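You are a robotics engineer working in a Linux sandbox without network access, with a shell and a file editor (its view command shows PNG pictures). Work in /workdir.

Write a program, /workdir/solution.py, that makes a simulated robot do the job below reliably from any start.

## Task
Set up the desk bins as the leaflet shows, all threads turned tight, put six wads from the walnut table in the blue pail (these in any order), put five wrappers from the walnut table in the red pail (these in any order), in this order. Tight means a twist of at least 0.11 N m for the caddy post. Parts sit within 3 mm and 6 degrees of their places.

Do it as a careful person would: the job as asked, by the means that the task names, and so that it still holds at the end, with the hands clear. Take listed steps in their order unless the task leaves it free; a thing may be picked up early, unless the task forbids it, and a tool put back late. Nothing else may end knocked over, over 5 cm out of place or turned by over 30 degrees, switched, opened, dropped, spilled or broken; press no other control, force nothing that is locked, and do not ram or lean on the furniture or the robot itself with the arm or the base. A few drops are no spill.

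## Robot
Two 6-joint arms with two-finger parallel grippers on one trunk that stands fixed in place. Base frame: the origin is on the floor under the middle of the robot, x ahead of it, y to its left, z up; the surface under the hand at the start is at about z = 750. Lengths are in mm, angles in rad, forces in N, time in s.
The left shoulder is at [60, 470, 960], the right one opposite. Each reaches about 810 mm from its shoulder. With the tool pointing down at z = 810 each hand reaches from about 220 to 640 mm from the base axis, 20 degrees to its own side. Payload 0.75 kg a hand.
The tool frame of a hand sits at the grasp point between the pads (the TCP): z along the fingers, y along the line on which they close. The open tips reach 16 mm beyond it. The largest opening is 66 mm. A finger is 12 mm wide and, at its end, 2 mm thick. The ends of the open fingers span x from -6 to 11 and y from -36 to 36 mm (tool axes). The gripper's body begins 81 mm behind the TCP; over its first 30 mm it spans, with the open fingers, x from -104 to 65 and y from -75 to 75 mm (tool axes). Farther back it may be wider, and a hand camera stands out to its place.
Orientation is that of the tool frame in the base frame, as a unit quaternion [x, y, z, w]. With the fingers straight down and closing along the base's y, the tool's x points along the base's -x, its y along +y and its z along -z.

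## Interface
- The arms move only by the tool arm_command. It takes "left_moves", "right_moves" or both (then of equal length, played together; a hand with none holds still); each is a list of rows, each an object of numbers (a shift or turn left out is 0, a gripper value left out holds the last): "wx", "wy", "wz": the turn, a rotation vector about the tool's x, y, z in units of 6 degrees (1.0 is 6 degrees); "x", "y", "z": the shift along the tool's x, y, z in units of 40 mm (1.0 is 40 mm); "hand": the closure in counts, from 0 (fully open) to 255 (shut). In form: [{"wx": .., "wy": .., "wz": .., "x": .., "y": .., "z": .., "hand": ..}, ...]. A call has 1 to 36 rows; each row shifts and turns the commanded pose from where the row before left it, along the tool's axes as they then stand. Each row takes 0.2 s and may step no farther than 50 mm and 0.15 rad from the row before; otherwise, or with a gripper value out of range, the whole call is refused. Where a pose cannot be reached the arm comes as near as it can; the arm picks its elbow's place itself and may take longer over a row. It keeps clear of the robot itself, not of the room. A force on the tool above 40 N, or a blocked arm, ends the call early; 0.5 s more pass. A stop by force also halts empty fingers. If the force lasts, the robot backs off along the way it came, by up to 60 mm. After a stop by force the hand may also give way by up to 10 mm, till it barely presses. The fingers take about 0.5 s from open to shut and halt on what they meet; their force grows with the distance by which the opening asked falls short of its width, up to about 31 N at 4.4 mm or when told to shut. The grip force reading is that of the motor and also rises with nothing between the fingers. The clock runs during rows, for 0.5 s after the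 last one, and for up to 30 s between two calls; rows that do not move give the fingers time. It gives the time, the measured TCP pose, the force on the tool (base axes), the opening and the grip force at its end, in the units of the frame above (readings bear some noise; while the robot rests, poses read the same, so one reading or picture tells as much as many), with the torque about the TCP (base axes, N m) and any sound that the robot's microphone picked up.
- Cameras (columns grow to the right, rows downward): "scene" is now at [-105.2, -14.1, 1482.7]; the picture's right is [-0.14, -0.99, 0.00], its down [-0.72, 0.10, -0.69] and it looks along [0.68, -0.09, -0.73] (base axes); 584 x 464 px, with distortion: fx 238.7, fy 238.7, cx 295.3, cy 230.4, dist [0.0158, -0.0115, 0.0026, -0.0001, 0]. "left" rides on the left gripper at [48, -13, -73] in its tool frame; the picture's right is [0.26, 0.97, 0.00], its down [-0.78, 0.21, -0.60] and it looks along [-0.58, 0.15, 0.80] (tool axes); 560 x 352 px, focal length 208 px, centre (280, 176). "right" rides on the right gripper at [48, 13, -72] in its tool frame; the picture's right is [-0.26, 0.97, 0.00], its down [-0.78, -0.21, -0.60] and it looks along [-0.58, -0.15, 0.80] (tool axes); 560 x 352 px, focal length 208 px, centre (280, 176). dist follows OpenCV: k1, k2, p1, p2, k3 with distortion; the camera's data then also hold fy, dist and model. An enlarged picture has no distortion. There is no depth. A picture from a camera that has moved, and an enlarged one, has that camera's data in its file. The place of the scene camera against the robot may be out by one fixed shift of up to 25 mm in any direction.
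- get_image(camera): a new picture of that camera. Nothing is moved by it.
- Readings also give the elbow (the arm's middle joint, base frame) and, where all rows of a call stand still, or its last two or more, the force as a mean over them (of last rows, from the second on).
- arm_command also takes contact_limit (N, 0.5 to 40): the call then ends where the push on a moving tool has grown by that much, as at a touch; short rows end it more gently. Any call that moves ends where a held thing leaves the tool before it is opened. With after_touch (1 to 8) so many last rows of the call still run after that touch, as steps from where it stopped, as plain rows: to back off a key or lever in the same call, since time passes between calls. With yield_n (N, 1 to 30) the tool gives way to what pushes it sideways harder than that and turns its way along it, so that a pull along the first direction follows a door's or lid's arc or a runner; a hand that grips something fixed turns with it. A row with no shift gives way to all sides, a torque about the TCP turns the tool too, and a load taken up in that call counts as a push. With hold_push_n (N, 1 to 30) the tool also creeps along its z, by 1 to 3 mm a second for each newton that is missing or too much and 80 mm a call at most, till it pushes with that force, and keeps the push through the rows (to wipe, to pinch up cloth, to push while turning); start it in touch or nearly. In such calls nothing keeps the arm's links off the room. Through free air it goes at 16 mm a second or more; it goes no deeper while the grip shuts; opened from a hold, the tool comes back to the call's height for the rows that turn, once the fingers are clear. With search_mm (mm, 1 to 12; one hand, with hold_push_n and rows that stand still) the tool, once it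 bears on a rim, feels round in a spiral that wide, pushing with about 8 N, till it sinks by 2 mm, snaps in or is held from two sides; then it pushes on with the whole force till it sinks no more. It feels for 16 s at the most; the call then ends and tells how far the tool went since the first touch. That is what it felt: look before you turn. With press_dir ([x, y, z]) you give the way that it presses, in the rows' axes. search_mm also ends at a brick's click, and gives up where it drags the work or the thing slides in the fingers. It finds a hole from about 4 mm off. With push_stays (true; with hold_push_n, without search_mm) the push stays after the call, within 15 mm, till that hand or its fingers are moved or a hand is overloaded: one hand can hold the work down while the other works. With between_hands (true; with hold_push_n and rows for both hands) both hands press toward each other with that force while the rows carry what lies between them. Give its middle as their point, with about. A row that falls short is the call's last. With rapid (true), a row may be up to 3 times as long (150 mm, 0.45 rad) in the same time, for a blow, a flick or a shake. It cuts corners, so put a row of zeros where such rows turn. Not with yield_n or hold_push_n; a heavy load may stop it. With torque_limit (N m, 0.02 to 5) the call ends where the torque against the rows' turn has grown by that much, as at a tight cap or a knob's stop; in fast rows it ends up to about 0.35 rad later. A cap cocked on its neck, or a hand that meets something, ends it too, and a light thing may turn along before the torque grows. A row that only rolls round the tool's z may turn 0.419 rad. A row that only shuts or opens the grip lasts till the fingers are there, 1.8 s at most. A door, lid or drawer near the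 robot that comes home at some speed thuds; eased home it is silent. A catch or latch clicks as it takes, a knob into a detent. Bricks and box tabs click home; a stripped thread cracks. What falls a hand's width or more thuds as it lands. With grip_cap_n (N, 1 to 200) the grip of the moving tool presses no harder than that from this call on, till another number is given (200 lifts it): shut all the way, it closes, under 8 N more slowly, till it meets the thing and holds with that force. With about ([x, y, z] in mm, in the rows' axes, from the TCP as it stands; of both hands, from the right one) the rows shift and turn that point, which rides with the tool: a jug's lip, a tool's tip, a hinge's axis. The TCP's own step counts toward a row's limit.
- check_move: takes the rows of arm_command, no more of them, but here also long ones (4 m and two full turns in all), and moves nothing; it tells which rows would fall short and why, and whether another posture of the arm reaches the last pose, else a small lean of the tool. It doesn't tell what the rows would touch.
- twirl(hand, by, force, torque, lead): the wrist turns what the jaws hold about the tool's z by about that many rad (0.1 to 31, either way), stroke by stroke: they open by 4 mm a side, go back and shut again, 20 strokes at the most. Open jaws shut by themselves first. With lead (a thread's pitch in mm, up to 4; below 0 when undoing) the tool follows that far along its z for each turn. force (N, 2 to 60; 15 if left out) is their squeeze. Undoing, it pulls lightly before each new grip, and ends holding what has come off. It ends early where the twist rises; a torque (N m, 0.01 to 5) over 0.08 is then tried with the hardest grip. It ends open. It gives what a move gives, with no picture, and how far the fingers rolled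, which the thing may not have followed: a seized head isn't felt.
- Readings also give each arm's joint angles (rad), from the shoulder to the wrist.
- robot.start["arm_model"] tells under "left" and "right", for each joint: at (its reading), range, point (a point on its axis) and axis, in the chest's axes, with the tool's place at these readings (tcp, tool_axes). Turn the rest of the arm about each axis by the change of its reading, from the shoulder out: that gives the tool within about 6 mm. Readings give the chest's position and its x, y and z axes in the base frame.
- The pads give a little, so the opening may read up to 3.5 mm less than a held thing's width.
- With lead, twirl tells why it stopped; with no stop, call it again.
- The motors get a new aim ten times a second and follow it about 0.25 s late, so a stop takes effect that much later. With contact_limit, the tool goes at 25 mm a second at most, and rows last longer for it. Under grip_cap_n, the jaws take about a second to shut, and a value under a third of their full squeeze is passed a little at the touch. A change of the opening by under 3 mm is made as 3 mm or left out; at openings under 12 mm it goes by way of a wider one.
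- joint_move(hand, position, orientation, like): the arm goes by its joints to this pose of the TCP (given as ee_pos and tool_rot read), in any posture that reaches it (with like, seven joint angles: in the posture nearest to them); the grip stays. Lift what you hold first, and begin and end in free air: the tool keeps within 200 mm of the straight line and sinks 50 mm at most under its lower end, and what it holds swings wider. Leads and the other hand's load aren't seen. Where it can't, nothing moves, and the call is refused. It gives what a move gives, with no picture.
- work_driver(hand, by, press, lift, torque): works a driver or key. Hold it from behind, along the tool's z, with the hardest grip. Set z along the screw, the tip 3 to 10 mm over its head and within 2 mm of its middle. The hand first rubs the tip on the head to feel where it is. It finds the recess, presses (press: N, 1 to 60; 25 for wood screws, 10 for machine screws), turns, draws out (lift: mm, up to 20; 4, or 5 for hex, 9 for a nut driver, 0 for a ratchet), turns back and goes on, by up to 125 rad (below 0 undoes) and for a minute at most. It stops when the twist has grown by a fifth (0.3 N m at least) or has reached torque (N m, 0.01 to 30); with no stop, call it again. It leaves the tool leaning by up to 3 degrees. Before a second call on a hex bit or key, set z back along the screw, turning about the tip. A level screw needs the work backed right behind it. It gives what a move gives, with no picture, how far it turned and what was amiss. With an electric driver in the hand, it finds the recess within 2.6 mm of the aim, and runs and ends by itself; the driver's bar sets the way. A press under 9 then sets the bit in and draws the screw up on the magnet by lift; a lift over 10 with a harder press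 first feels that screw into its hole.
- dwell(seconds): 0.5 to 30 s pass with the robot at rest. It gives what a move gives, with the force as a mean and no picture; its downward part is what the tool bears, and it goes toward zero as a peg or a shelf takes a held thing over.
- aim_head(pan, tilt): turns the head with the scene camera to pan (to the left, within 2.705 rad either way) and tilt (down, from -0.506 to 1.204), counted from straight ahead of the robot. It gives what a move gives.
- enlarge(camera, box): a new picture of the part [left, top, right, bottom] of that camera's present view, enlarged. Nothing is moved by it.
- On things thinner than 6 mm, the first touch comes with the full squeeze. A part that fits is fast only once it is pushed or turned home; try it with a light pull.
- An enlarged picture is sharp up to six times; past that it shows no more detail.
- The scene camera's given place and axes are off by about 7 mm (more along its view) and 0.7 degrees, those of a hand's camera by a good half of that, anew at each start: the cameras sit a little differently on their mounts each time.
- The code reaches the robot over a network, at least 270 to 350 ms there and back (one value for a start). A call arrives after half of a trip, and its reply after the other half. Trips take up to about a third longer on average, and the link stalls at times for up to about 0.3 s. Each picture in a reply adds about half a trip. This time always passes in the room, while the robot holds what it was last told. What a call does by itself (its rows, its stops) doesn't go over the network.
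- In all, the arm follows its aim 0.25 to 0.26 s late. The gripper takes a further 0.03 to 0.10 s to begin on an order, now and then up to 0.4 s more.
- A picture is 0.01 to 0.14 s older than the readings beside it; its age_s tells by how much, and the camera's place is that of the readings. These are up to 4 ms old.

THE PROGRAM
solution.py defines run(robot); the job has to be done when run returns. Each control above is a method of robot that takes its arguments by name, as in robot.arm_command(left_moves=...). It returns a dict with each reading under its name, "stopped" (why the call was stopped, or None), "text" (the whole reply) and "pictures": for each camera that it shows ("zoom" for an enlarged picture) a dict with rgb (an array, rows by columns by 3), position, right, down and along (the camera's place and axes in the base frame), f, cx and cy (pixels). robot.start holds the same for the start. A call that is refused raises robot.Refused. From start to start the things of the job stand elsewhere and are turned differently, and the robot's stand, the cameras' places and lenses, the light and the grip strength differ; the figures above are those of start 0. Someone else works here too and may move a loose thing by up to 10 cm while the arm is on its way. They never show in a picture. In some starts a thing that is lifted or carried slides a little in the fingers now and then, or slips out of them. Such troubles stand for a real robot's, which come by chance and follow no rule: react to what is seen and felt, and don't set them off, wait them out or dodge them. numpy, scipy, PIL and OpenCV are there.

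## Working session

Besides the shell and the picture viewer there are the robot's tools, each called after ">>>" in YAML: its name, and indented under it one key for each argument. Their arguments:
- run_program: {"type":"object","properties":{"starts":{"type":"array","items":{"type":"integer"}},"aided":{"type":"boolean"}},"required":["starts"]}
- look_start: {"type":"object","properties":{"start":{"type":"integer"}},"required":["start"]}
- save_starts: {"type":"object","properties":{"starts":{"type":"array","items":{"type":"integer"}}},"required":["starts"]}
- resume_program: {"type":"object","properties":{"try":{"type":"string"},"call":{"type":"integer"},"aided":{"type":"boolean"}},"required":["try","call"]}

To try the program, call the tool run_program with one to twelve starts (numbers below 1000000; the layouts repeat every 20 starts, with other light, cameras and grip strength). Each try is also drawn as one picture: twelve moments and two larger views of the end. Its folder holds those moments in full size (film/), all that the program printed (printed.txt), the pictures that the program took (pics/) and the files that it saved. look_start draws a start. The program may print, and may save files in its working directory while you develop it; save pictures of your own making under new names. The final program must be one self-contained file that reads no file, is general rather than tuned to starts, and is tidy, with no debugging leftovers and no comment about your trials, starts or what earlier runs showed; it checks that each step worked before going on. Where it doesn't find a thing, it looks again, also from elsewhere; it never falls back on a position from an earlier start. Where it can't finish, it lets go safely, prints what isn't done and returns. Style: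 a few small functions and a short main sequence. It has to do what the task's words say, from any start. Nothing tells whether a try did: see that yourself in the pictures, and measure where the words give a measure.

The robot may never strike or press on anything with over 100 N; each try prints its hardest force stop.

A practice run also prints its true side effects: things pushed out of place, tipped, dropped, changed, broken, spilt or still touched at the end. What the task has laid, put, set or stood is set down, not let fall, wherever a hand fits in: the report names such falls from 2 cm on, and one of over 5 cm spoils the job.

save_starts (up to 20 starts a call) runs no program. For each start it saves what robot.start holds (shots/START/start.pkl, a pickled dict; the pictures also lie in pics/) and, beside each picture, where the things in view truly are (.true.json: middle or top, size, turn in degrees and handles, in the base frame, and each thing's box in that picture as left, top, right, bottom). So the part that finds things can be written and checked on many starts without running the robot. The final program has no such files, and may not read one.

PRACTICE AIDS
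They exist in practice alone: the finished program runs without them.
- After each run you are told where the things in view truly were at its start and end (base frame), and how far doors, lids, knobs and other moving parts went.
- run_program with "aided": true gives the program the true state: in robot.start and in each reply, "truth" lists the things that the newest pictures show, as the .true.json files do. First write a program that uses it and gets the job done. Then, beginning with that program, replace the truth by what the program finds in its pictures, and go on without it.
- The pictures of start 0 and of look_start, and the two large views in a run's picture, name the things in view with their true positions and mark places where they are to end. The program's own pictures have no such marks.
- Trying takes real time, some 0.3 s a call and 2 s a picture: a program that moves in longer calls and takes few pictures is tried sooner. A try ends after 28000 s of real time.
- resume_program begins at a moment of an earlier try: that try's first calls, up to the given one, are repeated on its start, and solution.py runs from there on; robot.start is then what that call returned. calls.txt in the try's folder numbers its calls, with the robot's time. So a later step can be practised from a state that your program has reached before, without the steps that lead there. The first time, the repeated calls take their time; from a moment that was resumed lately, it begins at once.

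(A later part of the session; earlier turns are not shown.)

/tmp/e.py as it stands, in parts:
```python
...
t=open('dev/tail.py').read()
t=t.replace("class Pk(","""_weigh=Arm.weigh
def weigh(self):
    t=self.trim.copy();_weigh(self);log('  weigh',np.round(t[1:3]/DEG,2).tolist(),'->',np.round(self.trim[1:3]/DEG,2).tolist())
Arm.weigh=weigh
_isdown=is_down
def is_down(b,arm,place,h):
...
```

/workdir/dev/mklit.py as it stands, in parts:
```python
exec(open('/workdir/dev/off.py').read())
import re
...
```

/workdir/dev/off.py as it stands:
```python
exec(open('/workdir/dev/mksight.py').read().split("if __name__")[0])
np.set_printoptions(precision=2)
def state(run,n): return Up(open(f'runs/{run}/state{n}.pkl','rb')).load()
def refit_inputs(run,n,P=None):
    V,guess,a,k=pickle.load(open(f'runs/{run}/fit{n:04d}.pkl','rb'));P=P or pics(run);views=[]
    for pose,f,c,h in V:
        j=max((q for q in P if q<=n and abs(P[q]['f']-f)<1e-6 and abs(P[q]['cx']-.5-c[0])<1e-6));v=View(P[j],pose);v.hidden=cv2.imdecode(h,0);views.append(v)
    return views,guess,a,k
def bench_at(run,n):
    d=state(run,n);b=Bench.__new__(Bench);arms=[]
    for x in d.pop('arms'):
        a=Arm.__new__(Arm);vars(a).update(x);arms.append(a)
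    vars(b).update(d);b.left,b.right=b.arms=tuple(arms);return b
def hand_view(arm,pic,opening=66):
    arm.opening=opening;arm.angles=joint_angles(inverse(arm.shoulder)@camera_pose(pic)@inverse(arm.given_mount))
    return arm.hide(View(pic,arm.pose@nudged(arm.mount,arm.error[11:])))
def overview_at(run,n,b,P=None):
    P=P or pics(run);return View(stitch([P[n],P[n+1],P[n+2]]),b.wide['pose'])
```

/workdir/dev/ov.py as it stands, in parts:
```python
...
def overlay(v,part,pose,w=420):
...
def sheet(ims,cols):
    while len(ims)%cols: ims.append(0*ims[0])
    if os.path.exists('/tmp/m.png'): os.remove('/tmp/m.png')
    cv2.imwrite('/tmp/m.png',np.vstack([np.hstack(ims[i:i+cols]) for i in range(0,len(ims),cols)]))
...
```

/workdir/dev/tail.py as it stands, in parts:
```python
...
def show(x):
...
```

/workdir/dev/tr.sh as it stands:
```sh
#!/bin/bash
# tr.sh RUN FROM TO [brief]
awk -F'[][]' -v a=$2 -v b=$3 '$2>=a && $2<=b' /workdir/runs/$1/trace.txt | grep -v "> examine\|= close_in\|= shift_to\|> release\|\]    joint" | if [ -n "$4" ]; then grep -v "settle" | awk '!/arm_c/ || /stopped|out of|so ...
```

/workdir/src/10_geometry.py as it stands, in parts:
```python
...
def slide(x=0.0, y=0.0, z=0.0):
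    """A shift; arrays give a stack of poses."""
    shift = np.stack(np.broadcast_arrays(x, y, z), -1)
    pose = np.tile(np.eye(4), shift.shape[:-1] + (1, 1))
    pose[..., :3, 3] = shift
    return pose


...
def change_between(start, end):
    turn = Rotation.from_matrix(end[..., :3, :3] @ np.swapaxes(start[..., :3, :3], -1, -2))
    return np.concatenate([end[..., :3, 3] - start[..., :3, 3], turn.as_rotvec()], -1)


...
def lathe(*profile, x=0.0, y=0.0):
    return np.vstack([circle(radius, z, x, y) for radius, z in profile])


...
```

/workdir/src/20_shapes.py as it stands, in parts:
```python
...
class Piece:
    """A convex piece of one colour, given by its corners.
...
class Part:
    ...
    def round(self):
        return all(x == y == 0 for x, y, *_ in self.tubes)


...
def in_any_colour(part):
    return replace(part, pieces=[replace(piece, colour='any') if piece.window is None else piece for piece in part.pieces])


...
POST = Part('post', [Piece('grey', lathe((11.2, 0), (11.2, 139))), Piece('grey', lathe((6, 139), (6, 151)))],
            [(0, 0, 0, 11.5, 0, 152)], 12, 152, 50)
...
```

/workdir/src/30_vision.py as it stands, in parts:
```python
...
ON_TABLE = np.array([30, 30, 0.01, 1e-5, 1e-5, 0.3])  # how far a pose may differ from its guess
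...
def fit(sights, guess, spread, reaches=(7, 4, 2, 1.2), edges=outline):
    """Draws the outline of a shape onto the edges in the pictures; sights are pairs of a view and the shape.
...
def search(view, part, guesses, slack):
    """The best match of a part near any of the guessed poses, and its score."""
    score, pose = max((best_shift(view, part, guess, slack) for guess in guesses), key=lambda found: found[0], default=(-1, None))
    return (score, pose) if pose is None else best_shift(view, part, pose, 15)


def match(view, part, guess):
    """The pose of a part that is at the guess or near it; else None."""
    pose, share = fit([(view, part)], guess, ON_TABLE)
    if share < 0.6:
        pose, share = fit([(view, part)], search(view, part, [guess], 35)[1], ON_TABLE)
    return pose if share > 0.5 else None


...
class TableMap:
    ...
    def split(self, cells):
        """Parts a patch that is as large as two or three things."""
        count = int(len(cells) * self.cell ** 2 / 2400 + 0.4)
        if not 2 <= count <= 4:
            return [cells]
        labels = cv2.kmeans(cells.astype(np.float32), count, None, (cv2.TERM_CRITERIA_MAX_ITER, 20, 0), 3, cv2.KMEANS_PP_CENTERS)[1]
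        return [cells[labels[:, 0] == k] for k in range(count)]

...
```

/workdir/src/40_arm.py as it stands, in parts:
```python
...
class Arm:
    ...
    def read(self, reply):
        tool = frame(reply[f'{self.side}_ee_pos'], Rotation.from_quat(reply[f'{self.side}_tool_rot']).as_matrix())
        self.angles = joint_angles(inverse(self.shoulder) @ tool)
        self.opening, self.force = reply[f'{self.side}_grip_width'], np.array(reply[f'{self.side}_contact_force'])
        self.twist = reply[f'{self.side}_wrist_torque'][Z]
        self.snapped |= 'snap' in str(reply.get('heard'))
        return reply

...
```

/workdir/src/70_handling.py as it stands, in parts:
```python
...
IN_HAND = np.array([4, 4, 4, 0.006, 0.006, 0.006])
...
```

```bash
cd /workdir && W=150 dev/tr.sh 058_start50 0 80 b | grep -v "arm_c" | head -40; echo; for r in runs/05[5-8]_start*; do awk '/> calibrate/{n=0;c++;printf "\n%s ", $4} /fit caddy/ && c>=1 && c<=2 && n<3 {n++; match($0,/d \[[^]]*\]/); s=substr($0,RSTART+3,RLENGTH-4); split(s,a," "); printf "(%.0f %s)", sqrt(a[1]^2+a[2]^2), $NF} /STEP bring/{exit}' $r/trace.txt | tr '\n' ' '; echo ${r#runs/}; done | head -40
```

```text
[0] STEP look round
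[5] aim_h r n=0 {'pan': 0, 'tilt': 0.85} p=[ 278.8 -520.2 1079.6] F=[ 0.2 -0.8 2. ] w=66.1 T=-0.03 t=9.6
[10] fit caddy <[554.4 -47.8 769.2] y-84.6 t0.6> d [-20.2 0.2 19.2 0.4 -0.4 0.4] share 0.86
[14] fit caddy <[554.4 -47.9 750. ] y-84.6 t0.0> d [-0. -0. 0. -0. -0. -0.] share 0.85
[15] fit blue sign <[ 332.8 -403. 758. ] y-75.7 t0.0> d [-0.2 0. -0. 0. 0. -0.1] share 0.89
[21] > calibrate left 5 60
[23] fit caddy <[572. -33.9 754.9] y-84.7 t1.7> d [-10.3 -3.7 4.9 1.3 -1.2 -0.1] share 0.88
[25] fit caddy <[554.2 -51.1 751.7] y-85.0 t0.3> d [-1.7 0.6 1.7 -0.3 -0.1 -0.4] share 0.97
[28] fit caddy <[555.4 -47.7 750.3] y-84.6 t0.2> d [-0.1 0.4 0.3 -0.2 0.2 -0. ] share 0.97
[30] fit caddy <[554.6 -48.3 749.7] y-84.6 t0.2> d [ 0.2 -0.4 -0.3 -0.1 0.2 -0. ] share 0.92
[32] fit caddy <[554.5 -47.6 750.2] y-84.6 t0.5> d [ 0.1 0.2 0.2 -0.1 0.5 -0. ] share 0.92
[40] > calibrate right 5 60
[42] fit caddy <[585.5 -45.1 746.1] y-92.8 t5.4> d [ 4.1 0.4 -3.9 -5. -1.9 -2.1] share 0.48
[44] fit caddy <[633.6 -42. 740.9] y-82.2 t1.7> d [ 4.7 7.1 -9.1 -0.4 1.7 -3.7] share 0.95
[46] fit caddy <[545.7 -55.8 735.9] y-84.4 t2.3> d [ 9.2 9.9 -14.1 -1.5 1.8 0.2] share 0.99
[48] fit caddy <[553. -46.8 749.5] y-84.3 t0.9> d [-1.6 -0.8 -0.5 0.6 -0.6 0.3] share 0.86
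[50] fit caddy <[555.2 -47.3 750.7] y-84.7 t0.4> d [ 0.8 0.5 0.7 -0.4 -0.1 -0.1] share 0.99
[52] checkpoint look round 52
[52] STEP bring the caddy within reach
[52] > clear_lane
[52] > shift_to wad a(162, 2) .
[52] > close_in left wad . <[ 0. 0. 18.5] y180.0 t0.0>
[54] = examine left wad -> True 0.0s
[55] trim [0.0, 0.0] obs [0.91, -0.05]
[58] weigh [0.0, 0.0] -> [0.46, -0.2]
[61] > set_down left <[373. 374. 750.] y-164.4 t0.0>
[63] weigh [0.46, -0.2] -> [-0.02, 0.66]
[66] > shift_to wad a(146, 2) .
[66] > close_in left wad . <[ 0. 0. 20.4] y-45.0 t30.0>
[68] = examine left wad -> True 0.0s
[69] trim [-0.02, 0.66] obs [0.49, 0.93]
[76] weigh [-0.02, 0.66] -> [0.67, 0.64]
[79] > set_down left <[310. 248. 750.] y-39.8 t0.0>

 left (7 0.81)(3 0.87)(1 0.86) right (9 0.87)(2 0.91)(1 0.91)055_start36
 left (5 0.96)(1 0.87)(1 0.95) right (3 0.97)(1 0.91)(1 0.93)055_start37
 left (15 0.42)(5 0.96)(2 0.92) right (2 0.93)(1 0.97)(3 0.93)055_start38
 left (12 0.89)(4 0.93)(1 0.86) right (7 0.96)(2 0.96)(1 0.96)055_start39
 left (7 0.93)(1 0.89)(1 0.94) right (3 0.62)(3 0.87)(4 0.82)056_start40
 left (1 0.97)(5 0.88)(1 0.90) right (6 0.85)(15 0.91)(0 0.78)056_start41
 left (10 0.59)(12 0.97)(5 0.86) right (8 0.36)(7 0.91)(1 0.92)056_start42
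 left (6 0.85)(2 0.92)(0 0.93) right (4 0.96)(2 0.92)(12 0.86)056_start43
 left (8 0.91)(4 0.88)(1 0.98) right (9 0.90)(0 0.84)(1 0.75)057_start44
 left (2 0.90)(1 0.91)(0 0.98) right (3 0.87)(3 0.94)(3 0.84)057_start45
 left (4 0.90)(0 0.95)(2 0.98) right (1 0.92)(5 0.87)(1 0.96)057_start46
 left (16 0.82)(3 0.97)(2 0.86) right (1 1.00)(3 0.90)(1 0.86)057_start47
 left (1 0.88)(2 0.98)(2 0.88) right (3 0.90)(4 1.01)(1 0.95)058_start48
 left (9 0.96)(0 0.89)(1 0.94) right (6 0.96)(3 0.93)(2 0.93)058_start49
 left (11 0.88)(2 0.97)(0 0.97) right (4 0.48)(9 0.95)(14 0.99)058_start50
 left (11 0.94)(2 0.91)(2 0.93) right (11 0.84)(4 0.95)(1 0.97)058_start51
058_start52
 left (19 0.88)(1 0.94)(2 0.88) right (3 0.96)(1 0.97)(1 0.97)058_start53
 left (1 0.99)(0 0.95)(2 0.83) right (2 0.98)(15 0.84)(0 0.91)058_start54
 left (3 0.94)(6 0.92)(2 0.90) right (1 0.94)(1 0.81)(2 0.94)058_start55
```

```bash
cd /workdir && cat > /tmp/a.py <<'E'
import glob,re,numpy as np
first=[];second=[];third=[];late=[]
for r in sorted(glob.glob('runs/05[2-8]_start*/trace.txt')):
    L=open(r).read().split('\n');caddy=None;n=None;stage=0
    for l in L:
        m=re.search(r'fit caddy <\[([^\]]*)\].*share ([\d.]+)',l)
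        if '> calibrate' in l: n=0 if '60' in l.split()[-1] else 5
        if 'STEP' in l: n=None
        if m:
            p=np.array(m[1].split(),float);s=float(m[2])
            if n is None:
                if s>.6: caddy=p
            elif s>.6 and caddy is not None:
                d=np.linalg.norm(p-caddy);(first if n==0 else second if n==1 else third if n==2 else late).append(round(d));n+=1
for x in first,second,third,late: print(sorted(x)[::-1][:25],len(x))
E
python3 /tmp/a.py
cat > /tmp/b.py <<'E'
import glob,re,numpy as np,itertools
for r in sorted(glob.glob('runs/05[2-8]_start*/trace.txt')):
    rows=[]
    for l in open(r):
        m=re.match(r'\[(\d+)\]\s+fit (.*) <\[([^\]]*)\] y(\S+) t(\S+)> d \[([^\]]*)\] share ([\d.]+)',l)
        if m: rows.append((int(m[1]),m[2],np.array(m[3].split(),float),float(m[4]),float(m[5]),np.array(m[6].split(),float),float(m[7])))
    for k,g in itertools.groupby(rows,key=lambda x:x[:2]):
        g=list(g)
        if len(g)==6 and k[1]!='caddy':
            s=g[0][6];w=None
            for x in g[1:]:
                if x[6]>s+.1: w=x;s=x[6]-.08
            if w is not None: print(r[5:16],k[0],k[1][:9].ljust(9),f'{g[0][6]:.2f}->{w[6]:.2f}','dpos',np.round(w[2]-g[0][2]).astype(int),f'yaw {(w[3]-g[0][3]+180)%360-180:.0f} tilt {g[0][4]:.0f}->{w[4]:.0f}')
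E
python3 /tmp/b.py
```

```text
[80, 28, 28, 28, 28, 26, 26, 25, 25, 25, 24, 23, 21, 20, 19, 19, 19, 19, 19, 18, 18, 18, 17, 17, 17] 62
[18, 14, 12, 10, 9, 8, 8, 8, 8, 7, 7, 7, 7, 7, 6, 6, 6, 6, 6, 6, 5, 5, 5, 5, 5] 62
[10, 9, 9, 9, 8, 6, 5, 4, 3, 3, 3, 3, 3, 3, 3, 3, 3, 3, 3, 3, 2, 2, 2, 2, 2] 62
[4, 4, 4, 3, 3, 3, 3, 3, 3, 3, 3, 3, 3, 3, 3, 3, 3, 2, 2, 2, 2, 2, 2, 2, 2] 351
055_start36 498 blue pail 0.79->0.90 dpos [0 0 0] yaw -0 tilt 1->1
055_start37 635 red pail  0.55->0.90 dpos [ 4  0 -1] yaw -1 tilt 1->3
055_start37 704 yellow ri 0.68->0.94 dpos [ 2 -2  0] yaw 0 tilt 9->4
055_start37 719 yellow ri 0.46->0.93 dpos [1 1 7] yaw -0 tilt 1->6
055_start39 682 blue pail 0.55->0.75 dpos [ 1 -4 -2] yaw 0 tilt 0->3
055_start39 716 red pail  0.79->0.94 dpos [0 0 0] yaw 0 tilt 1->0
056_start40 502 yellow ri 0.26->0.65 dpos [13  7 -2] yaw 1 tilt 6->2
056_start40 517 yellow ri 0.20->0.52 dpos [-3 -1 17] yaw 4 tilt 1->21
056_start40 527 yellow ri 0.21->0.99 dpos [-10 -11  20] yaw 8 tilt 7->16
056_start41 717 yellow ri 0.56->0.85 dpos [ 0 -1 -1] yaw 0 tilt 7->6
056_start41 730 yellow ri 0.71->0.81 dpos [0 0 0] yaw 1 tilt 1->2
056_start41 778 green rin 0.47->0.92 dpos [ 2 -3  1] yaw -0 tilt 5->7
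056_start41 803 green rin 0.38->0.83 dpos [-4 -1  8] yaw -0 tilt 1->10
056_start41 818 green rin 0.46->0.94 dpos [-11   8  10] yaw 0 tilt 7->3
056_start41 832 green rin 0.15->0.60 dpos [13 -4  4] yaw -8 tilt 2->22
056_start41 842 green rin 0.39->0.59 dpos [-12   2   1] yaw 15 tilt 7->4
056_start41 857 green rin 0.25->0.76 dpos [-6  3 10] yaw 7 tilt 0->13
056_start41 872 green rin 0.75->0.86 dpos [-2  0 -4] yaw 19 tilt 8->11
056_start41 886 green rin 0.73->0.89 dpos [-1 -1 -2] yaw 0 tilt 1->2
056_start41 919 green rin 0.65->0.76 dpos [-1  0 -4] yaw 0 tilt 2->2
056_start41 949 green rin 0.66->0.78 dpos [-5  2 -1] yaw 8 tilt 1->14
056_start42 457 yellow ri 0.25->0.82 dpos [-4 -6 25] yaw 1 tilt 2->19
056_start42 468 yellow ri 0.52->0.86 dpos [ 1 -1  1] yaw -0 tilt 7->2
057_start45 299 blue pail 0.63->0.75 dpos [0 0 0] yaw 0 tilt 1->0
057_start45 334 red pail  0.70->0.94 dpos [ 3  1 -1] yaw 0 tilt 1->2
057_start46 278 blue pail 0.61->0.80 dpos [-1  0  1] yaw 0 tilt 0->2
057_start46 673 blue sign 0.54->0.66 dpos [ 1  3 -2] yaw 3 tilt 7->2
057_start47 342 blue pail 0.49->0.69 dpos [-2 -2  4] yaw 0 tilt 0->3
058_start48 365 red pail  0.34->0.97 dpos [ 1 -5  0] yaw 0 tilt 0->0
058_start49 235 post      0.45->0.67 dpos [ 4  3 -1] yaw -0 tilt 1->6
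058_start49 342 blue pail 0.22->0.96 dpos [3 7 1] yaw -0 tilt 0->2
058_start53 315 post      0.34->0.50 dpos [-3  0 -8] yaw 0 tilt 0->1
058_start53 375 post      0.19->0.40 dpos [ 20  -1 -13] yaw -0 tilt 1->12
058_start53 384 post      0.29->0.52 dpos [ 7  1 -9] yaw -0 tilt 2->1
058_start54 720 green rin 0.65->0.94 dpos [1 1 1] yaw 0 tilt 2->5
058_start54 842 blue sign 0.65->0.79 dpos [  8   8 -14] yaw 14 tilt 8->20
058_start54 850 blue sign 0.58->0.69 dpos [21 31 -4] yaw 36 tilt 8->51
058_start55 360 red pail  0.80->0.93 dpos [0 0 0] yaw 0 tilt 0->0
```

```bash
cd /workdir && for r in runs/05[5-8]_start*; do echo -n "${r#runs/}: "; awk '/STEP screw/{f=1} /STEP snap the knob/{f=0} f&&/fit post/{ if($1!=last){match($0,/d \[[^]]*\]/); printf "%s%s %s; ", $1, substr($0,RSTART+2,RLENGTH-2), $NF}; last=$1}' $r/trace.txt | sed 's/ \+/ /g; s/ -\?0\.[0-9]* -\?0\.[0-9]* -\?0\.\]/]/g' | cut -c1-230; echo; done | grep -v '^$'
```

```text
055_start36: [225][-0.7 1.6 -0. -0. 0. 0. ] 0.70; [234][ 0.1 -0.8 1.3 0.1 -0. 0. ] 0.68; [457][ 1.4 -0.7 -0. -0. -0. 0. ] 0.79; 
055_start37: [157][ 0.9 0. -0. -0. 0. 0. ] 1.00; [166][ 0.1 -0.6 -2.7 -0.3 -0. -0. ] 0.83; [448][ 0.8 -0.1 -0. 0. 0. 0. ] 1.00; 
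055_start38: [242][ 1. -0.4 -0. -0. -0. 0. ] 0.57; [251][-0.4 -1.2 -2.9 -0.1 0.3 -0. ] 0.51; [399][ 1.2 0.1 0. 0. 0. -0. ] 0.79; 
055_start39: [204][-1.6 0.5 0. -0. 0. 0. ] 0.97; [214][ 0.1 -0.6 -1.2 0.4 0.1 0. ] 0.64; [636][ 1.5 -0.1 -0. 0. -0. -0. ] 0.92; 
056_start40: [225][ 0.4 -0.4 -0. -0. 0. 0. ] 0.96; [235][-0.6 -0.4 0.3 0.1 0.1 -0. ] 0.79; [284][ 1.8 -0.4 0. -0. -0. 0. ] 0.95; 
056_start41: [490][-0.2 1.3 -0. -0. 0. -0. ] 0.57; [499][ 2.9 -0.7 -1.8 0.1 0.1 0. ] 0.60; [549][ 1.7 -0.1 -0. 0. -0. 0. ] 0.96; 
056_start42: [191][-0.4 0.4 -0. 0. -0. 0. ] 1.00; [200][ 1.7 -2.5 -0.8 -0.5 -0.6 0. ] 0.63; [251][ 1.6 -0.5 0. -0. -0. 0. ] 0.69; 
056_start43: [218][ 0.5 -1.8 0. 0. 0. -0. ] 0.99; [228][ 0.8 0.2 3.4 -0.3 -0.1 -0. ] 0.73; [261][-1.9 0. 0. 0. -0. -0. ] 0.15; [270][-1.6 5.9 0. 0. 0. 0. ] 0.39; [278][-3.9 4.1 0. 0. 0. -0. ] 0.22; [286][-3.2 -3.1 0. -0. -0. 0. ] 0.23; [295][-
057_start44: [315][ 0.3 -0.4 -0. 0. -0. 0. ] 0.48; [323][ 0.7 -1. -0. 0. 0. 0. ] 0.33; [331][ 1. -0.4 -0. -0. 0. 0. ] 0.35; [339][-0.3 -0.6 -0. -0. 0. 0. ] 0.40; [347][ 0.5 -0.1 -0. 0. 0. 0. ] 0.48; [355][ 0.4 -0. -0. 0. 0. -0. ] 0.46; [363][ 
057_start45: [197][-0.8 0.3 -0. 0. -0. 0. ] 0.79; [206][ 1.1 -2. 1.9 -0.7 -0.3 0. ] 0.68; [213][ 0.8 -1.1 0.3 -0.1 -0.1 0. ] 0.63; [255][ 1.4 -0.1 -0. 0. 0. 0. ] 0.73; 
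057_start46: [175][-1.7 0.2 0. -0. 0. 0. ] 1.00; [184][ 1.4 0.5 -0.5 -0.4 -0.1 -0. ] 0.57; [191][ 0.8 0.9 0.6 0.2 -0. -0. ] 0.50; [239][ 1.3 -0. 0. 0. 0. 0. ] 0.65; 
057_start47: [238][-2.6 1.2 -0. 0. -0. 0. ] 0.79; [247][-0.6 -0.1 -0.4 0.4 0.1 -0. ] 0.65; [257][-0.8 -0.5 0.2 0.1 0.1 -0. ] 0.59; [299][ 1.8 -0.2 -0. 0. 0. 0. ] 0.75; 
058_start48: [213][ 0.6 0.2 0. 0. 0. -0. ] 0.90; [224][-0.7 -0.2 -2.7 -0.1 -0.2 0. ] 0.82; [231][ 0.6 0.1 -0.3 0.2 0.1 -0. ] 0.86; [277][ 1.5 -0.3 -0. 0. -0. 0. ] 0.98; 
058_start49: [218][-0. 0.3 -0. 0. 0. 0. ] 0.98; [227][ 2.7 0.7 -2. -0.6 -0.5 0. ] 0.53; [235][-9.4 -0.2 -2.4 0.9 0. 0. ] 0.45; [251][ 4.4 0.5 0. 0. 0. -0. ] 0.61; [302][ 1.7 -0.2 0. 0. -0. 0. ] 0.72; 
058_start50: 
058_start51: [212][-0.3 0.7 -0. 0. 0. -0. ] 1.00; [223][-1.3 -1.5 0.6 -0.1 -0.3 -0. ] 0.55; [231][-0.8 -0.3 0.2 0.2 -0.1 -0. ] 0.63; [277][ 1.5 -0.5 0. 0. -0. 0. ] 0.66; 
058_start52: 
058_start53: [233][-0.9 -0.3 -0. -0. 0. 0. ] 0.76; [242][-0.6 -0.1 -0.9 0.2 -0. 0. ] 0.55; [250][-0.3 -0.1 0.7 0.4 0.1 -0. ] 0.57; [294][ 1.4 -0.2 0. 0. 0. -0. ] 0.48; [299][-13. 0.3 0. 0. 0. 0. ] 0.64; [302][-0.5 -0.3 0. 0. -0. 0. ] 0.37; [30
058_start54: [363][-0.6 0.1 0. 0. 0. 0. ] 0.89; [372][ 1. -0.7 1.2 -0.5 -0.1 0. ] 0.64; [379][ 2.2 -0.2 1. 0. -0. -0. ] 0.73; [425][ 1.8 -0.3 0. -0. -0. -0. ] 0.55; 
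058_start55: [227][ 0.1 -0.5 -0. 0. 0. -0. ] 1.00; [236][ 0.4 -0.5 0.9 -0.7 -0.2 -0. ] 0.66; [243][ 0.1 0.4 0.4 -0. 0. -0. ] 0.77; [286][ 1.2 -0.4 -0. -0. -0. 0. ] 0.66; 
```

```bash
cd /workdir && cat > /tmp/a.py <<'E'
exec(open('dev/off.py').read());exec(open('dev/ov.py').read())
ims=[]
for run,n in (('058_start49',227),('058_start53',242),('058_start51',223),('057_start46',184)):
    views,guess,a,k=refit_inputs(run,n)
    t=[l for l in open(f'runs/{run}/trace.txt') if l.startswith(f'[{n}]') and 'fit post' in l]
    import re
    m=re.search(r'<\[([^\]]*)\]',t[0]);pose=slide(*np.array(m[1].split(),float))
    pose,share=fit([(v,POST) for v in views],pose,IN_HAND*[1,1,1,3,3,3],(2,1.2));print(show(pose),share)
    ims+=[overlay(v,POST,pose,380) for v in views]
for run,n in (('058_start53',294),('058_start54',425),('058_start48',277),('058_start51',277)):
    views,guess,a,k=refit_inputs(run,n);P=replace(POST,sunk=14)
    pose,share=fit([(views[0],P)],guess,ON_TABLE);ims.append(overlay(views[0],P,pose,380))
sheet(ims,4)
E
python3 /tmp/a.py
```

```text
<[360.56  -4.85 789.49] y-0.0 t0.7> 0.5
<[356.15   0.36 802.13] y-0.0 t0.5> 0.6
<[351.63 -12.32 803.3 ] y-0.0 t0.9> 0.6507936507936508
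<[359.02   3.28 804.46] y0.0 t0.4> 0.6557377049180327
```

View /tmp/m.png

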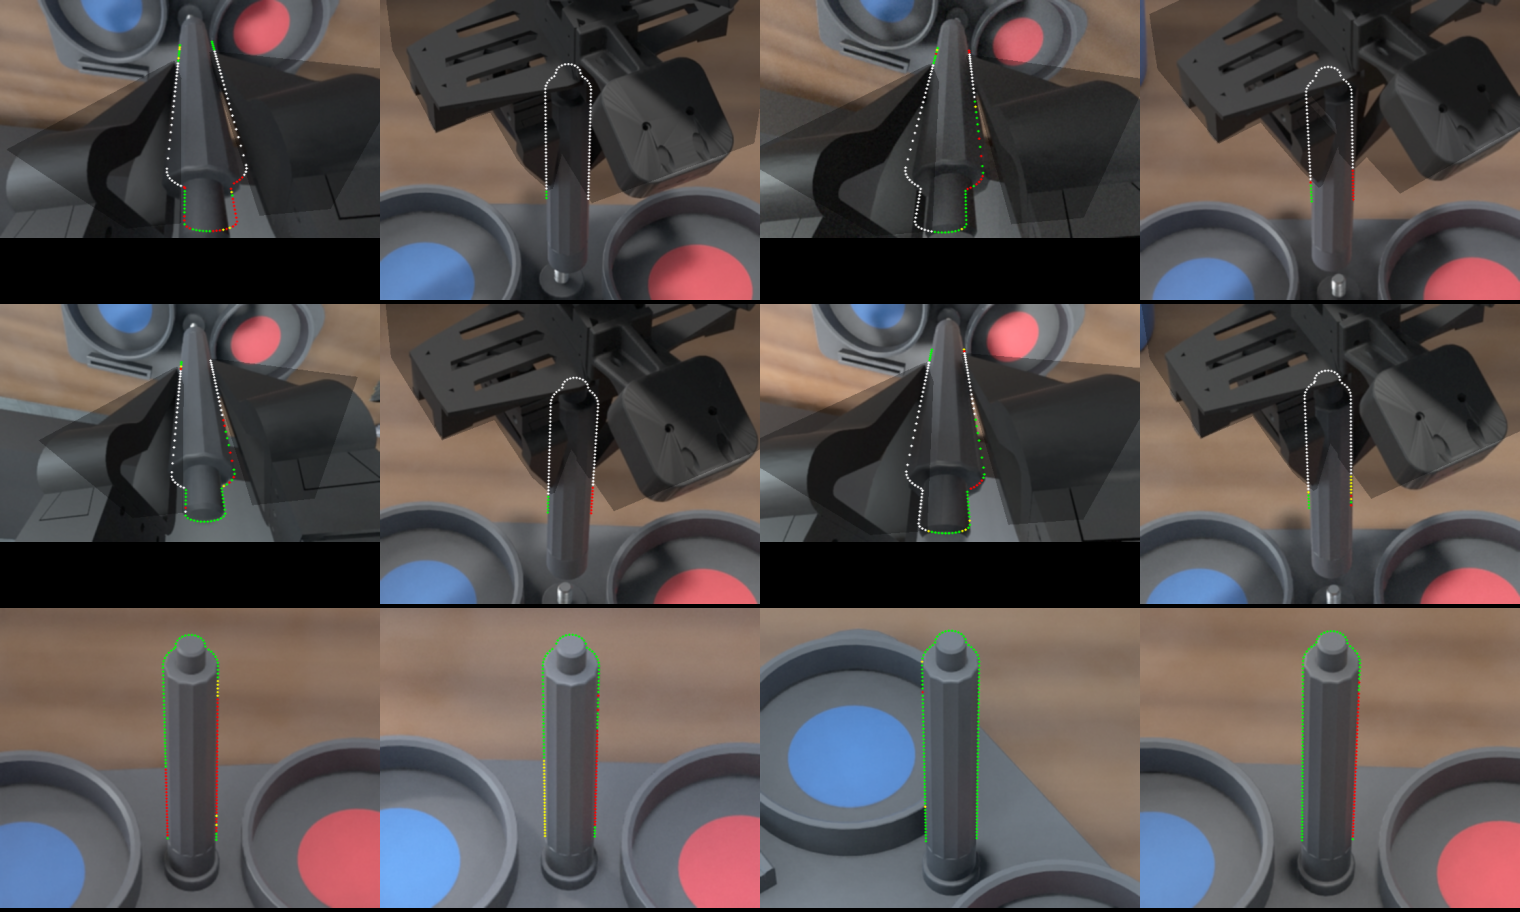

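```bash
cd /workdir && cat > /tmp/a.py <<'E'
exec(open('dev/off.py').read());import re
def post(r,h=139,top=151,rp=6): return replace(POST,pieces=[Piece('grey',lathe((r,0),(r,h))),Piece('grey',lathe((rp,h),(rp,top)))],sunk=0)
V={'now':post(11.2),'r10.7':post(10.7),'any':in_any_colour(post(10.7)),'any+1':in_any_colour(post(10.7,140,152)),'g+1':post(10.7,140,152)}
R={k:[] for k in V};D=[]
for f in sorted(glob.glob('runs/05[5-8]_start*/trace.txt')):
    run=f.split('/')[1];L=open(f).read().split('\n');on=False
    for l in L:
        if '> put_in right' in l: on=True
        if 'STEP snap the knob' in l: break
        if on and 'fit post' in l:
            n=int(l[1:l.index(']')]);m=re.search(r'<\[([^\]]*)\].*d \[([^\]]*)\]',l)
            g=slide(*(np.array(m[1].split(),float)-np.array(m[2].split(),float)[:3]))
            views,*_=refit_inputs(run,n);s=run[4:]
            for k,P in V.items():
                pose,share=fit([(v,P) for v in views],g,IN_HAND,(4,3,2,1.2));d=change_between(g,pose)[:3];R[k].append(np.r_[d,share]);s+=f' | {d[0]:4.1f} {d[1]:4.1f} {d[2]:4.1f} {share:.2f}'
            print(s);break
for k in R: print(k,np.mean(R[k],0),np.std(R[k],0))
E
python3 /tmp/a.py
```

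```text
start36 |  0.1 -0.8  1.4 0.66 | -0.3 -0.4  1.4 0.60 | -0.2 -0.9  1.1 0.82 |  0.3 -0.8  0.3 0.86 |  0.2 -0.5  0.5 0.61
start37 |  0.1 -0.6 -2.7 0.84 | -0.3 -0.3 -2.8 0.68 | -0.2 -0.4 -2.9 0.72 |  0.3 -0.4 -3.7 0.83 |  0.2 -0.3 -3.7 0.74
start38 | -0.3 -1.2 -3.0 0.50 | -0.7 -0.5 -2.9 0.55 | -0.9 -1.4 -3.2 0.75 | -1.5 -1.6 -2.2 0.74 | -1.3 -0.6 -2.1 0.56
start39 |  0.1 -0.6 -1.2 0.64 | -0.4 -0.2 -1.4 0.63 | -0.3 -0.6 -1.4 0.68 |  0.2 -0.6 -2.2 0.76 |  0.1 -0.2 -2.1 0.64
start40 | -0.5 -0.3  0.3 0.78 | -0.9  0.2  0.3 0.66 | -0.9 -0.7  0.1 0.75 | -0.5 -0.6 -0.8 0.79 | -0.4  0.1 -0.7 0.71
start41 |  2.9 -0.7 -1.9 0.58 |  2.4 -0.4 -1.9 0.46 |  2.3 -0.6 -1.9 0.67 |  2.8 -0.6 -2.7 0.65 |  2.9 -0.4 -2.7 0.48
start42 |  1.3 -2.7 -1.1 0.64 |  1.0 -2.2 -1.1 0.59 |  0.9 -2.7 -1.2 0.71 |  0.6 -2.7  0.2 0.77 |  0.7 -2.3  0.2 0.64
start43 |  3.1  0.3  0.1 0.53 |  0.2  0.3  3.3 0.76 |  0.3  0.2  3.3 0.79 |  0.8  0.1  2.4 0.81 |  0.6  0.2  2.4 0.74
start45 |  1.0 -2.0  2.1 0.68 |  0.4 -1.6  2.3 0.71 |  0.5 -1.8  2.2 0.93 |  1.0 -1.8  1.4 0.93 |  0.9 -1.6  1.4 0.65
start46 |  1.3  0.4 -0.4 0.57 |  1.2  1.2 -0.3 0.72 |  0.8  0.3 -0.6 0.64 |  1.1  0.3 -1.4 0.61 |  1.7  1.2 -1.2 0.68
start47 | -0.6 -0.1 -0.4 0.65 | -0.9  0.4 -0.4 0.65 | -1.0 -0.1 -0.5 0.79 | -0.5  0.0 -1.3 0.80 | -0.4  0.4 -1.2 0.65
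start48 | -0.7 -0.2 -2.7 0.83 | -1.3 -0.2 -2.8 0.70 | -1.2 -0.5 -2.9 0.77 | -0.6 -0.4 -3.7 0.81 | -0.7 -0.2 -3.7 0.69
start49 |  2.5  1.0 -2.5 0.56 |  2.2  1.4 -2.4 0.56 |  1.9  1.1 -2.6 0.67 |  2.0  1.2 -3.6 0.64 |  2.5  1.5 -3.4 0.52
start51 | -0.9 -1.5  0.9 0.60 | -1.0 -1.1  0.9 0.53 | -1.1 -1.4  0.8 0.77 | -0.8 -1.4  0.0 0.77 | -0.7 -1.1  0.1 0.56
start53 |  0.8 -0.2 -0.3 0.49 |  0.7  0.3 -0.3 0.55 |  0.5 -0.2 -0.4 0.53 | -0.3 -0.8 -1.8 0.58 |  1.2  0.3 -1.1 0.52
start54 |  0.9 -0.7  1.3 0.64 |  0.5 -0.2  1.2 0.69 |  0.7 -1.3  1.1 0.66 |  1.0 -1.2  0.3 0.66 |  1.0 -0.3  0.4 0.66
start55 |  0.3 -0.6  1.1 0.67 | -0.2  0.0  1.0 0.63 | -0.1 -0.8  0.9 0.79 |  0.3 -0.7  0.1 0.77 |  0.3 -0.0  0.2 0.64
now [ 0.67 -0.62 -0.54  0.64] [1.2  0.87 1.57 0.1 ]
r10.7 [ 0.15 -0.19 -0.35  0.63] [1.05 0.86 1.83 0.08]
any [ 0.11 -0.71 -0.46  0.73] [0.99 0.84 1.84 0.09]
any+1 [ 0.38 -0.71 -1.1   0.75] [1.03 0.87 1.75 0.09]
g+1 [ 0.52 -0.23 -0.98  0.63] [1.09 0.88 1.75 0.08]
```

```bash
cd /workdir && grep -H "left the tool" runs/0[3-5]*/trace.txt | sed 's/ \+/ /g' | awk '{print}' | sed 's/runs\///; s/\/trace.txt//; s/F=.*w=/w=/; s/T=.*stopped/stopped/' | cut -c1-170; ls -d runs/0[3-5]*_start* | wc -l
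```

```text
048_start3:[758] arm_c r n=4 p=[ 400.2 -427.2 777. ] w=30.6 t=1428.3 stopped in row 4 (right hand): the held thing left the tool; the commanded pose is now the measured o
049_start32:[67] arm_c r n=16 p=[ 332.1 -351.3 782.3] w=20.9 t=126.2 stopped in row 16 (right hand): the held thing left the tool; the commanded pose is now the measured 
052_start38:[87] arm_c r n=5 p=[ 314.5 -224.6 784.6] w=18.1 t=160.0 stopped in row 5 (right hand): the held thing left the tool; the commanded pose is now the measured on
052_start38:[178] arm_c r n=5 p=[ 395.2 -267.9 784.5] w=21.9 t=339.0 stopped in row 5 (right hand): the held thing left the tool; the commanded pose is now the measured o
053_start36:[185] arm_c l n=4 p=[264. 25.3 782.4] w=0.0 t=318.4 stopped in row 4 (left hand): the held thing left the tool; the commanded pose is now the measured one
053_start37:[283] arm_c l n=4 p=[302.8 110.2 784.7] w=0.0 t=462.1 stopped in row 4 (left hand): the held thing left the tool; the commanded pose is now the measured one
053_start38:[160] arm_c r n=4 p=[ 322.3 -227.4 784. ] w=17.6 t=273.8 stopped in row 4 (right hand): the held thing left the tool; the commanded pose is now the measured o
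054_start36:[227] arm_c l n=1 {'grip_cap_n': 200} p=[490.4 334.8 766.2] w=12.9 t=384.0 stopped in row 1 (left hand): the held thing left the tool; the commanded pose is n
054_start37:[142] arm_c l n=4 p=[306. 103.7 781.1] w=19.5 t=233.7 stopped in row 4 (left hand): the held thing left the tool; the commanded pose is now the measured one
054_start37:[283] arm_c l n=5 p=[307. 96.8 783.8] w=7.3 t=462.6 stopped in row 5 (left hand): the held thing left the tool; the commanded pose is now the measured one
056_start40:[530] arm_c l n=4 p=[342.1 84.4 929.6] w=0.0 stopped in row 4 (left hand): the held thing left the tool; the commanded pose is now the measured one
056_start41:[95] arm_c r n=5 p=[442.3 67.4 781.8] w=5.3 stopped in row 5 (right hand): the held thing left the tool; the commanded pose is now the measured one
056_start41:[115] arm_c r n=4 p=[421. 70.7 778.4] w=0.0 stopped in row 4 (right hand): the held thing left the tool; the commanded pose is now the measured one
056_start41:[135] arm_c r n=4 p=[414.9 59.3 781.9] w=0.0 stopped in row 4 (right hand): the held thing left the tool; the commanded pose is now the measured one
056_start41:[155] arm_c r n=6 p=[399.3 69.5 781.3] w=3.2 stopped in row 6 (right hand): the held thing left the tool; the commanded pose is now the measured one
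056_start41:[174] arm_c r n=1 {'grip_cap_n': 20} p=[408.2 105.3 769.7] w=0.0 stopped in row 1 (right hand): the held thing left the tool; the commanded pose is now the me
056_start41:[193] arm_c r n=1 {'grip_cap_n': 20} p=[402.1 85.6 770.1] w=0.0 stopped in row 1 (right hand): the held thing left the tool; the commanded pose is now the mea
056_start41:[213] arm_c r n=4 p=[413.7 55.9 777.7] w=0.0 stopped in row 4 (right hand): the held thing left the tool; the commanded pose is now the measured one
056_start41:[254] arm_c r n=6 p=[422.4 32.5 782.3] w=0.0 stopped in row 6 (right hand): the held thing left the tool; the commanded pose is now the measured one
056_start41:[275] arm_c r n=5 p=[420. 46.4 782. ] w=6.9 stopped in row 4 (right hand): the held thing left the tool; the commanded pose is now the measured one
056_start41:[324] arm_c l n=1 {'grip_cap_n': 12} p=[484.8 -66.4 778.4] w=0.7 stopped in row 1 (left hand): the held thing left the tool; the commanded pose is now the mea
057_start45:[98] arm_c r n=5 p=[309.6 2.5 786.4] w=0.0 stopped in row 5 (right hand): the held thing left the tool; the commanded pose is now the measured one
057_start45:[857] arm_c r n=4 p=[ 326.5 -428.2 787.1] w=0.0 stopped in row 4 (right hand): the held thing left the tool; the commanded pose is now the measured one
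057_start45:[875] arm_c r n=4 p=[ 317.9 -430.3 785.3] w=11.5 stopped in row 4 (right hand): the held thing left the tool; the commanded pose is now the measured one
058_start49:[93] arm_c r n=4 p=[ 388.2 -197.8 787.6] w=0.0 stopped in row 4 (right hand): the held thing left the tool; the commanded pose is now the measured one
058_start49:[111] arm_c r n=4 p=[ 379.2 -199.5 783.5] w=15.8 stopped in row 4 (right hand): the held thing left the tool; the commanded pose is now the measured one
058_start49:[585] arm_c r n=23 p=[ 411.1 -444.7 951.8] w=0.0 stopped in row 7 (right hand): the held thing left the tool; the commanded pose is now the measured one
058_start53:[111] arm_c r n=5 p=[359.4 -77. 780.8] w=0.0 stopped in row 5 (right hand): the held thing left the tool; the commanded pose is now the measured one
058_start54:[78] arm_c r n=5 p=[363.4 -20.5 780.9] w=17.5 stopped in row 5 (right hand): the held thing left the tool; the commanded pose is now the measured one
57
```

```bash
cd /workdir && W=190 dev/tr.sh 058_start49 568 590; cat > /tmp/b.py <<'E'
import glob,re,numpy as np,itertools
for r in sorted(glob.glob('runs/05[5-8]_start*/trace.txt')):
    out=[];fresh=False
    for l in open(r):
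        if '> close_in' in l: fresh=0
        if '= examine' in l: fresh=1
        m=re.match(r'\[(\d+)\]\s+fit (.*) <\[([^\]]*)\] y(\S+) t(\S+)> d \[([^\]]*)\] share ([\d.]+)',l)
        if m and fresh==1 and m[2]!='caddy' and float(m[3].split()[2])>770 and not('pail' in m[2] and float(m[3].split()[2])<760):
            d=np.array(m[6].split(),float);fresh=0
            out.append(f'{m[2].split()[-1][:4]} {d[2]:.0f}/{np.hypot(d[0],d[1]):.0f}/{float(m[7])*10:.0f}')
    print(r[5:16],', '.join(out))
E
python3 /tmp/b.py
```

```text
[568] arm_c r n=2 p=[373.1 -91.8 861.6] F=[0.8 0.3 3.1] w=64.1 T=-0.02 t=996.5
[568] = snap_home right <[361.3 -86.4 863. ] y-121.2 t0.0> -> True 0.0s
[569] arm_c r n=1 p=[372.2 -91.1 861.8] F=[1.1 1.1 0.8] w=45.0 T=-0.04 t=998.0
[570] arm_c r n=5 p=[370.8 -92.3 913.1] F=[ 0.3 1. -2.6] w=45.0 T=0.0 t=1000.0
[570] checkpoint snap the green ring home 570
[570] STEP check the owls
[571] arm_c r n=13 p=[ 279.4 -519.2 1081. ] F=[ 3. -0.1 2.3] w=45.0 T=0.01 t=1003.5
[572] > sight_owl blue pail
[573] fit blue pail <[363.7 73.5 758. ] y-91.2 t0.0> d [-0.2 1.1 0. 0. -0. 0. ] share 0.96
[573] = sight_owl blue pail -> True 0.0s
[573] > sight_owl red pail
[574] fit red pail <[362.4 -87.1 758. ] y-91.2 t0.0> d [1.8 0.4 0. 0. 0. 0. ] share 0.99
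[574] = sight_owl red pail -> True 0.0s
[574] checkpoint check the owls 574
[574] STEP put the red sign in
[574] > pick_for red sign . right a(1, 4, 4)
[574] > close_in right red sign . <[25. 0. 41.] y-0.0 t56.0>
[575] arm_c r n=1 p=[ 279.2 -519.7 1078. ] F=[0.4 0.6 1.5] w=65.9 T=-0.05 t=1006.9
[576] arm_c r n=15 p=[ 394.2 -548.6 837. ] F=[-2.8 0.9 1.4] w=65.9 T=0.11 t=1010.8
[578] fit red sign <[ 383.1 -456.3 758. ] y-94.7 t0.0> d [-0.3 0.3 -0. 0. -0. -0. ] share 1.00
[578] fit red sign <[ 382.7 -456.3 758. ] y-94.7 t0.0> d [-0.4 0. 0. -0. 0. -0. ] share 0.63
[578] = examine right red sign -> True 0.0s
[579] arm_c r n=1 p=[ 396.7 -549.8 836. ] F=[ 0.1 -0.7 -0.1] w=13.3 T=0.08 t=1013.3
[580] arm_c r n=3 p=[ 396.7 -519.5 813.4] F=[ 0.9 -0.3 1.5] w=13.3 T=0.12 t=1014.8
[580] settle [-0.9 -0. -0.9 -0.6 -0.1 0.2] -> [-0.9 -0. -0.9 -0.6 -0.1 0.2] 0
[580] trim [0.0, 0.0] obs [0.81, 0.03]
[581] arm_c r n=4 {'contact_limit': 10} p=[ 399.6 -497.1 795.7] F=[ 0.5 -0.8 1.4] w=13.3 T=0.11 t=1016.8
[582] arm_c r n=1 {'grip_cap_n': 200} p=[ 398.9 -496.3 795.6] F=[-1.9 0.4 3.2] w=2.9 T=-0.03 t=1018.0
[583] arm_c r n=4 p=[ 399.8 -497.5 810.2] F=[ 3.4 -1.5 -2.9] w=2.9 T=-0.14 t=1019.7
[584] arm_c r n=3 p=[ 399.1 -497.2 833. ] F=[ 3.6 -2.1 -3.5] w=2.9 T=-0.1 t=1021.1
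[584] > hook_in right <[286.2 -86. 758. ] y-91.2 t0.0> 13.70
[584] > put_in right <[286.3 -82.1 762.9] y-91.2 t8.0> 13.70
[585] arm_c r n=23 p=[ 411.1 -444.7 951.8] F=[ 0. -0.3 0.6] w=0.0 T=0.0 t=1023.9 heard: thud stopped in row 7 (right hand): the held thing left the tool
[586] arm_c r n=1 p=[ 411.1 -444.7 951.8] F=[-1.2 1.4 -0.1] w=15.8 T=-0.12 t=1025.2
[587] arm_c r n=4 p=[ 404.4 -483. 975. ] F=[ 0.7 -0.1 -3.3] w=15.8 T=-0.1 t=1026.8
[587] ! put_in the red sign has slipped out of the fingers
[587] ! hook_in the red sign has slipped out of the fingers
[587] ## trouble mount_sign red sign : the red sign has slipped out of the fingers
[587] checkpoint trouble 587
[587] > recover
[588] arm_c r n=15 p=[ 280.4 -519.8 1076.2] F=[ 0.9 -1.7 -2.8] w=15.8 T=0.01 t=1030.7
055_start36 post 1/1/7, knob -0/1/10, pail 0/3/8, pail -3/4/10, ring 0/4/10, ring 4/2/9
055_start37 post -3/1/8, knob 4/4/8, pail 1/1/9, pail 3/3/6, ring 5/2/7
055_start38 post -3/1/5, knob -1/1/10, pail 1/4/7, pail -0/5/9, ring 3/2/10, ring -0/2/9
055_start39 post -1/1/6, knob 2/1/10, pail 5/4/6, pail 0/4/8, ring 1/1/9, ring 2/0/9
056_start40 post 0/1/8, knob -1/1/10, pail 0/4/7, pail 1/6/8, ring 7/11/3
056_start41 post -2/3/6, knob 1/1/10, pail 1/2/8, pail 2/5/8, ring 1/3/6, ring 1/5/9
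056_start42 post -1/3/6, knob -1/1/10, pail -0/2/7, pail -1/3/8, ring 3/2/8
056_start43 post 3/1/7
057_start44 
057_start45 post 2/2/7, knob 1/2/10, pail 1/4/6, pail 4/6/7, ring 4/1/10, ring -2/2/7, sign 2/2/9, sign 2/2/8, sign -1/1/6
057_start46 post -0/1/6, knob -1/3/10, pail -0/4/6, pail -1/5/9, ring 0/1/10, ring 0/4/10, sign 1/3/8, sign 1/1/8, sign -0/1/6
057_start47 knob 3/1/10, post -0/1/6, knob 1/1/10, pail -6/5/5, pail 1/2/9, ring 0/5/10, ring 1/2/8, sign 3/2/8, sign 3/2/8, sign -1/3/6
058_start48 post -3/1/8, knob 1/1/10, pail 0/3/7, pail -0/3/3
058_start49 post -2/3/5, knob 1/2/9, pail -2/2/2, pail 0/1/9, ring 0/3/10, ring 3/1/9
058_start50 
058_start51 post 1/2/6, knob 1/2/10, pail 1/6/8, pail -2/3/9, ring 0/1/8, ring 1/3/9, sign 2/2/8, sign 2/3/8, sign -2/2/8
058_start52 
058_start53 post -1/1/6, post -2/3/3
058_start54 post 1/1/6, knob 1/1/10, pail -2/1/7, pail 1/3/9, ring 3/1/9, ring 3/1/6, sign 2/1/8, sign 4/1/8, sign -2/1/7
058_start55 post 1/1/7, knob 0/3/10, pail -1/2/8, pail -1/8/8, ring 2/0/10, ring 0/6/8, sign 2/2/9, sign 2/1/8, sign -1/1/8
```

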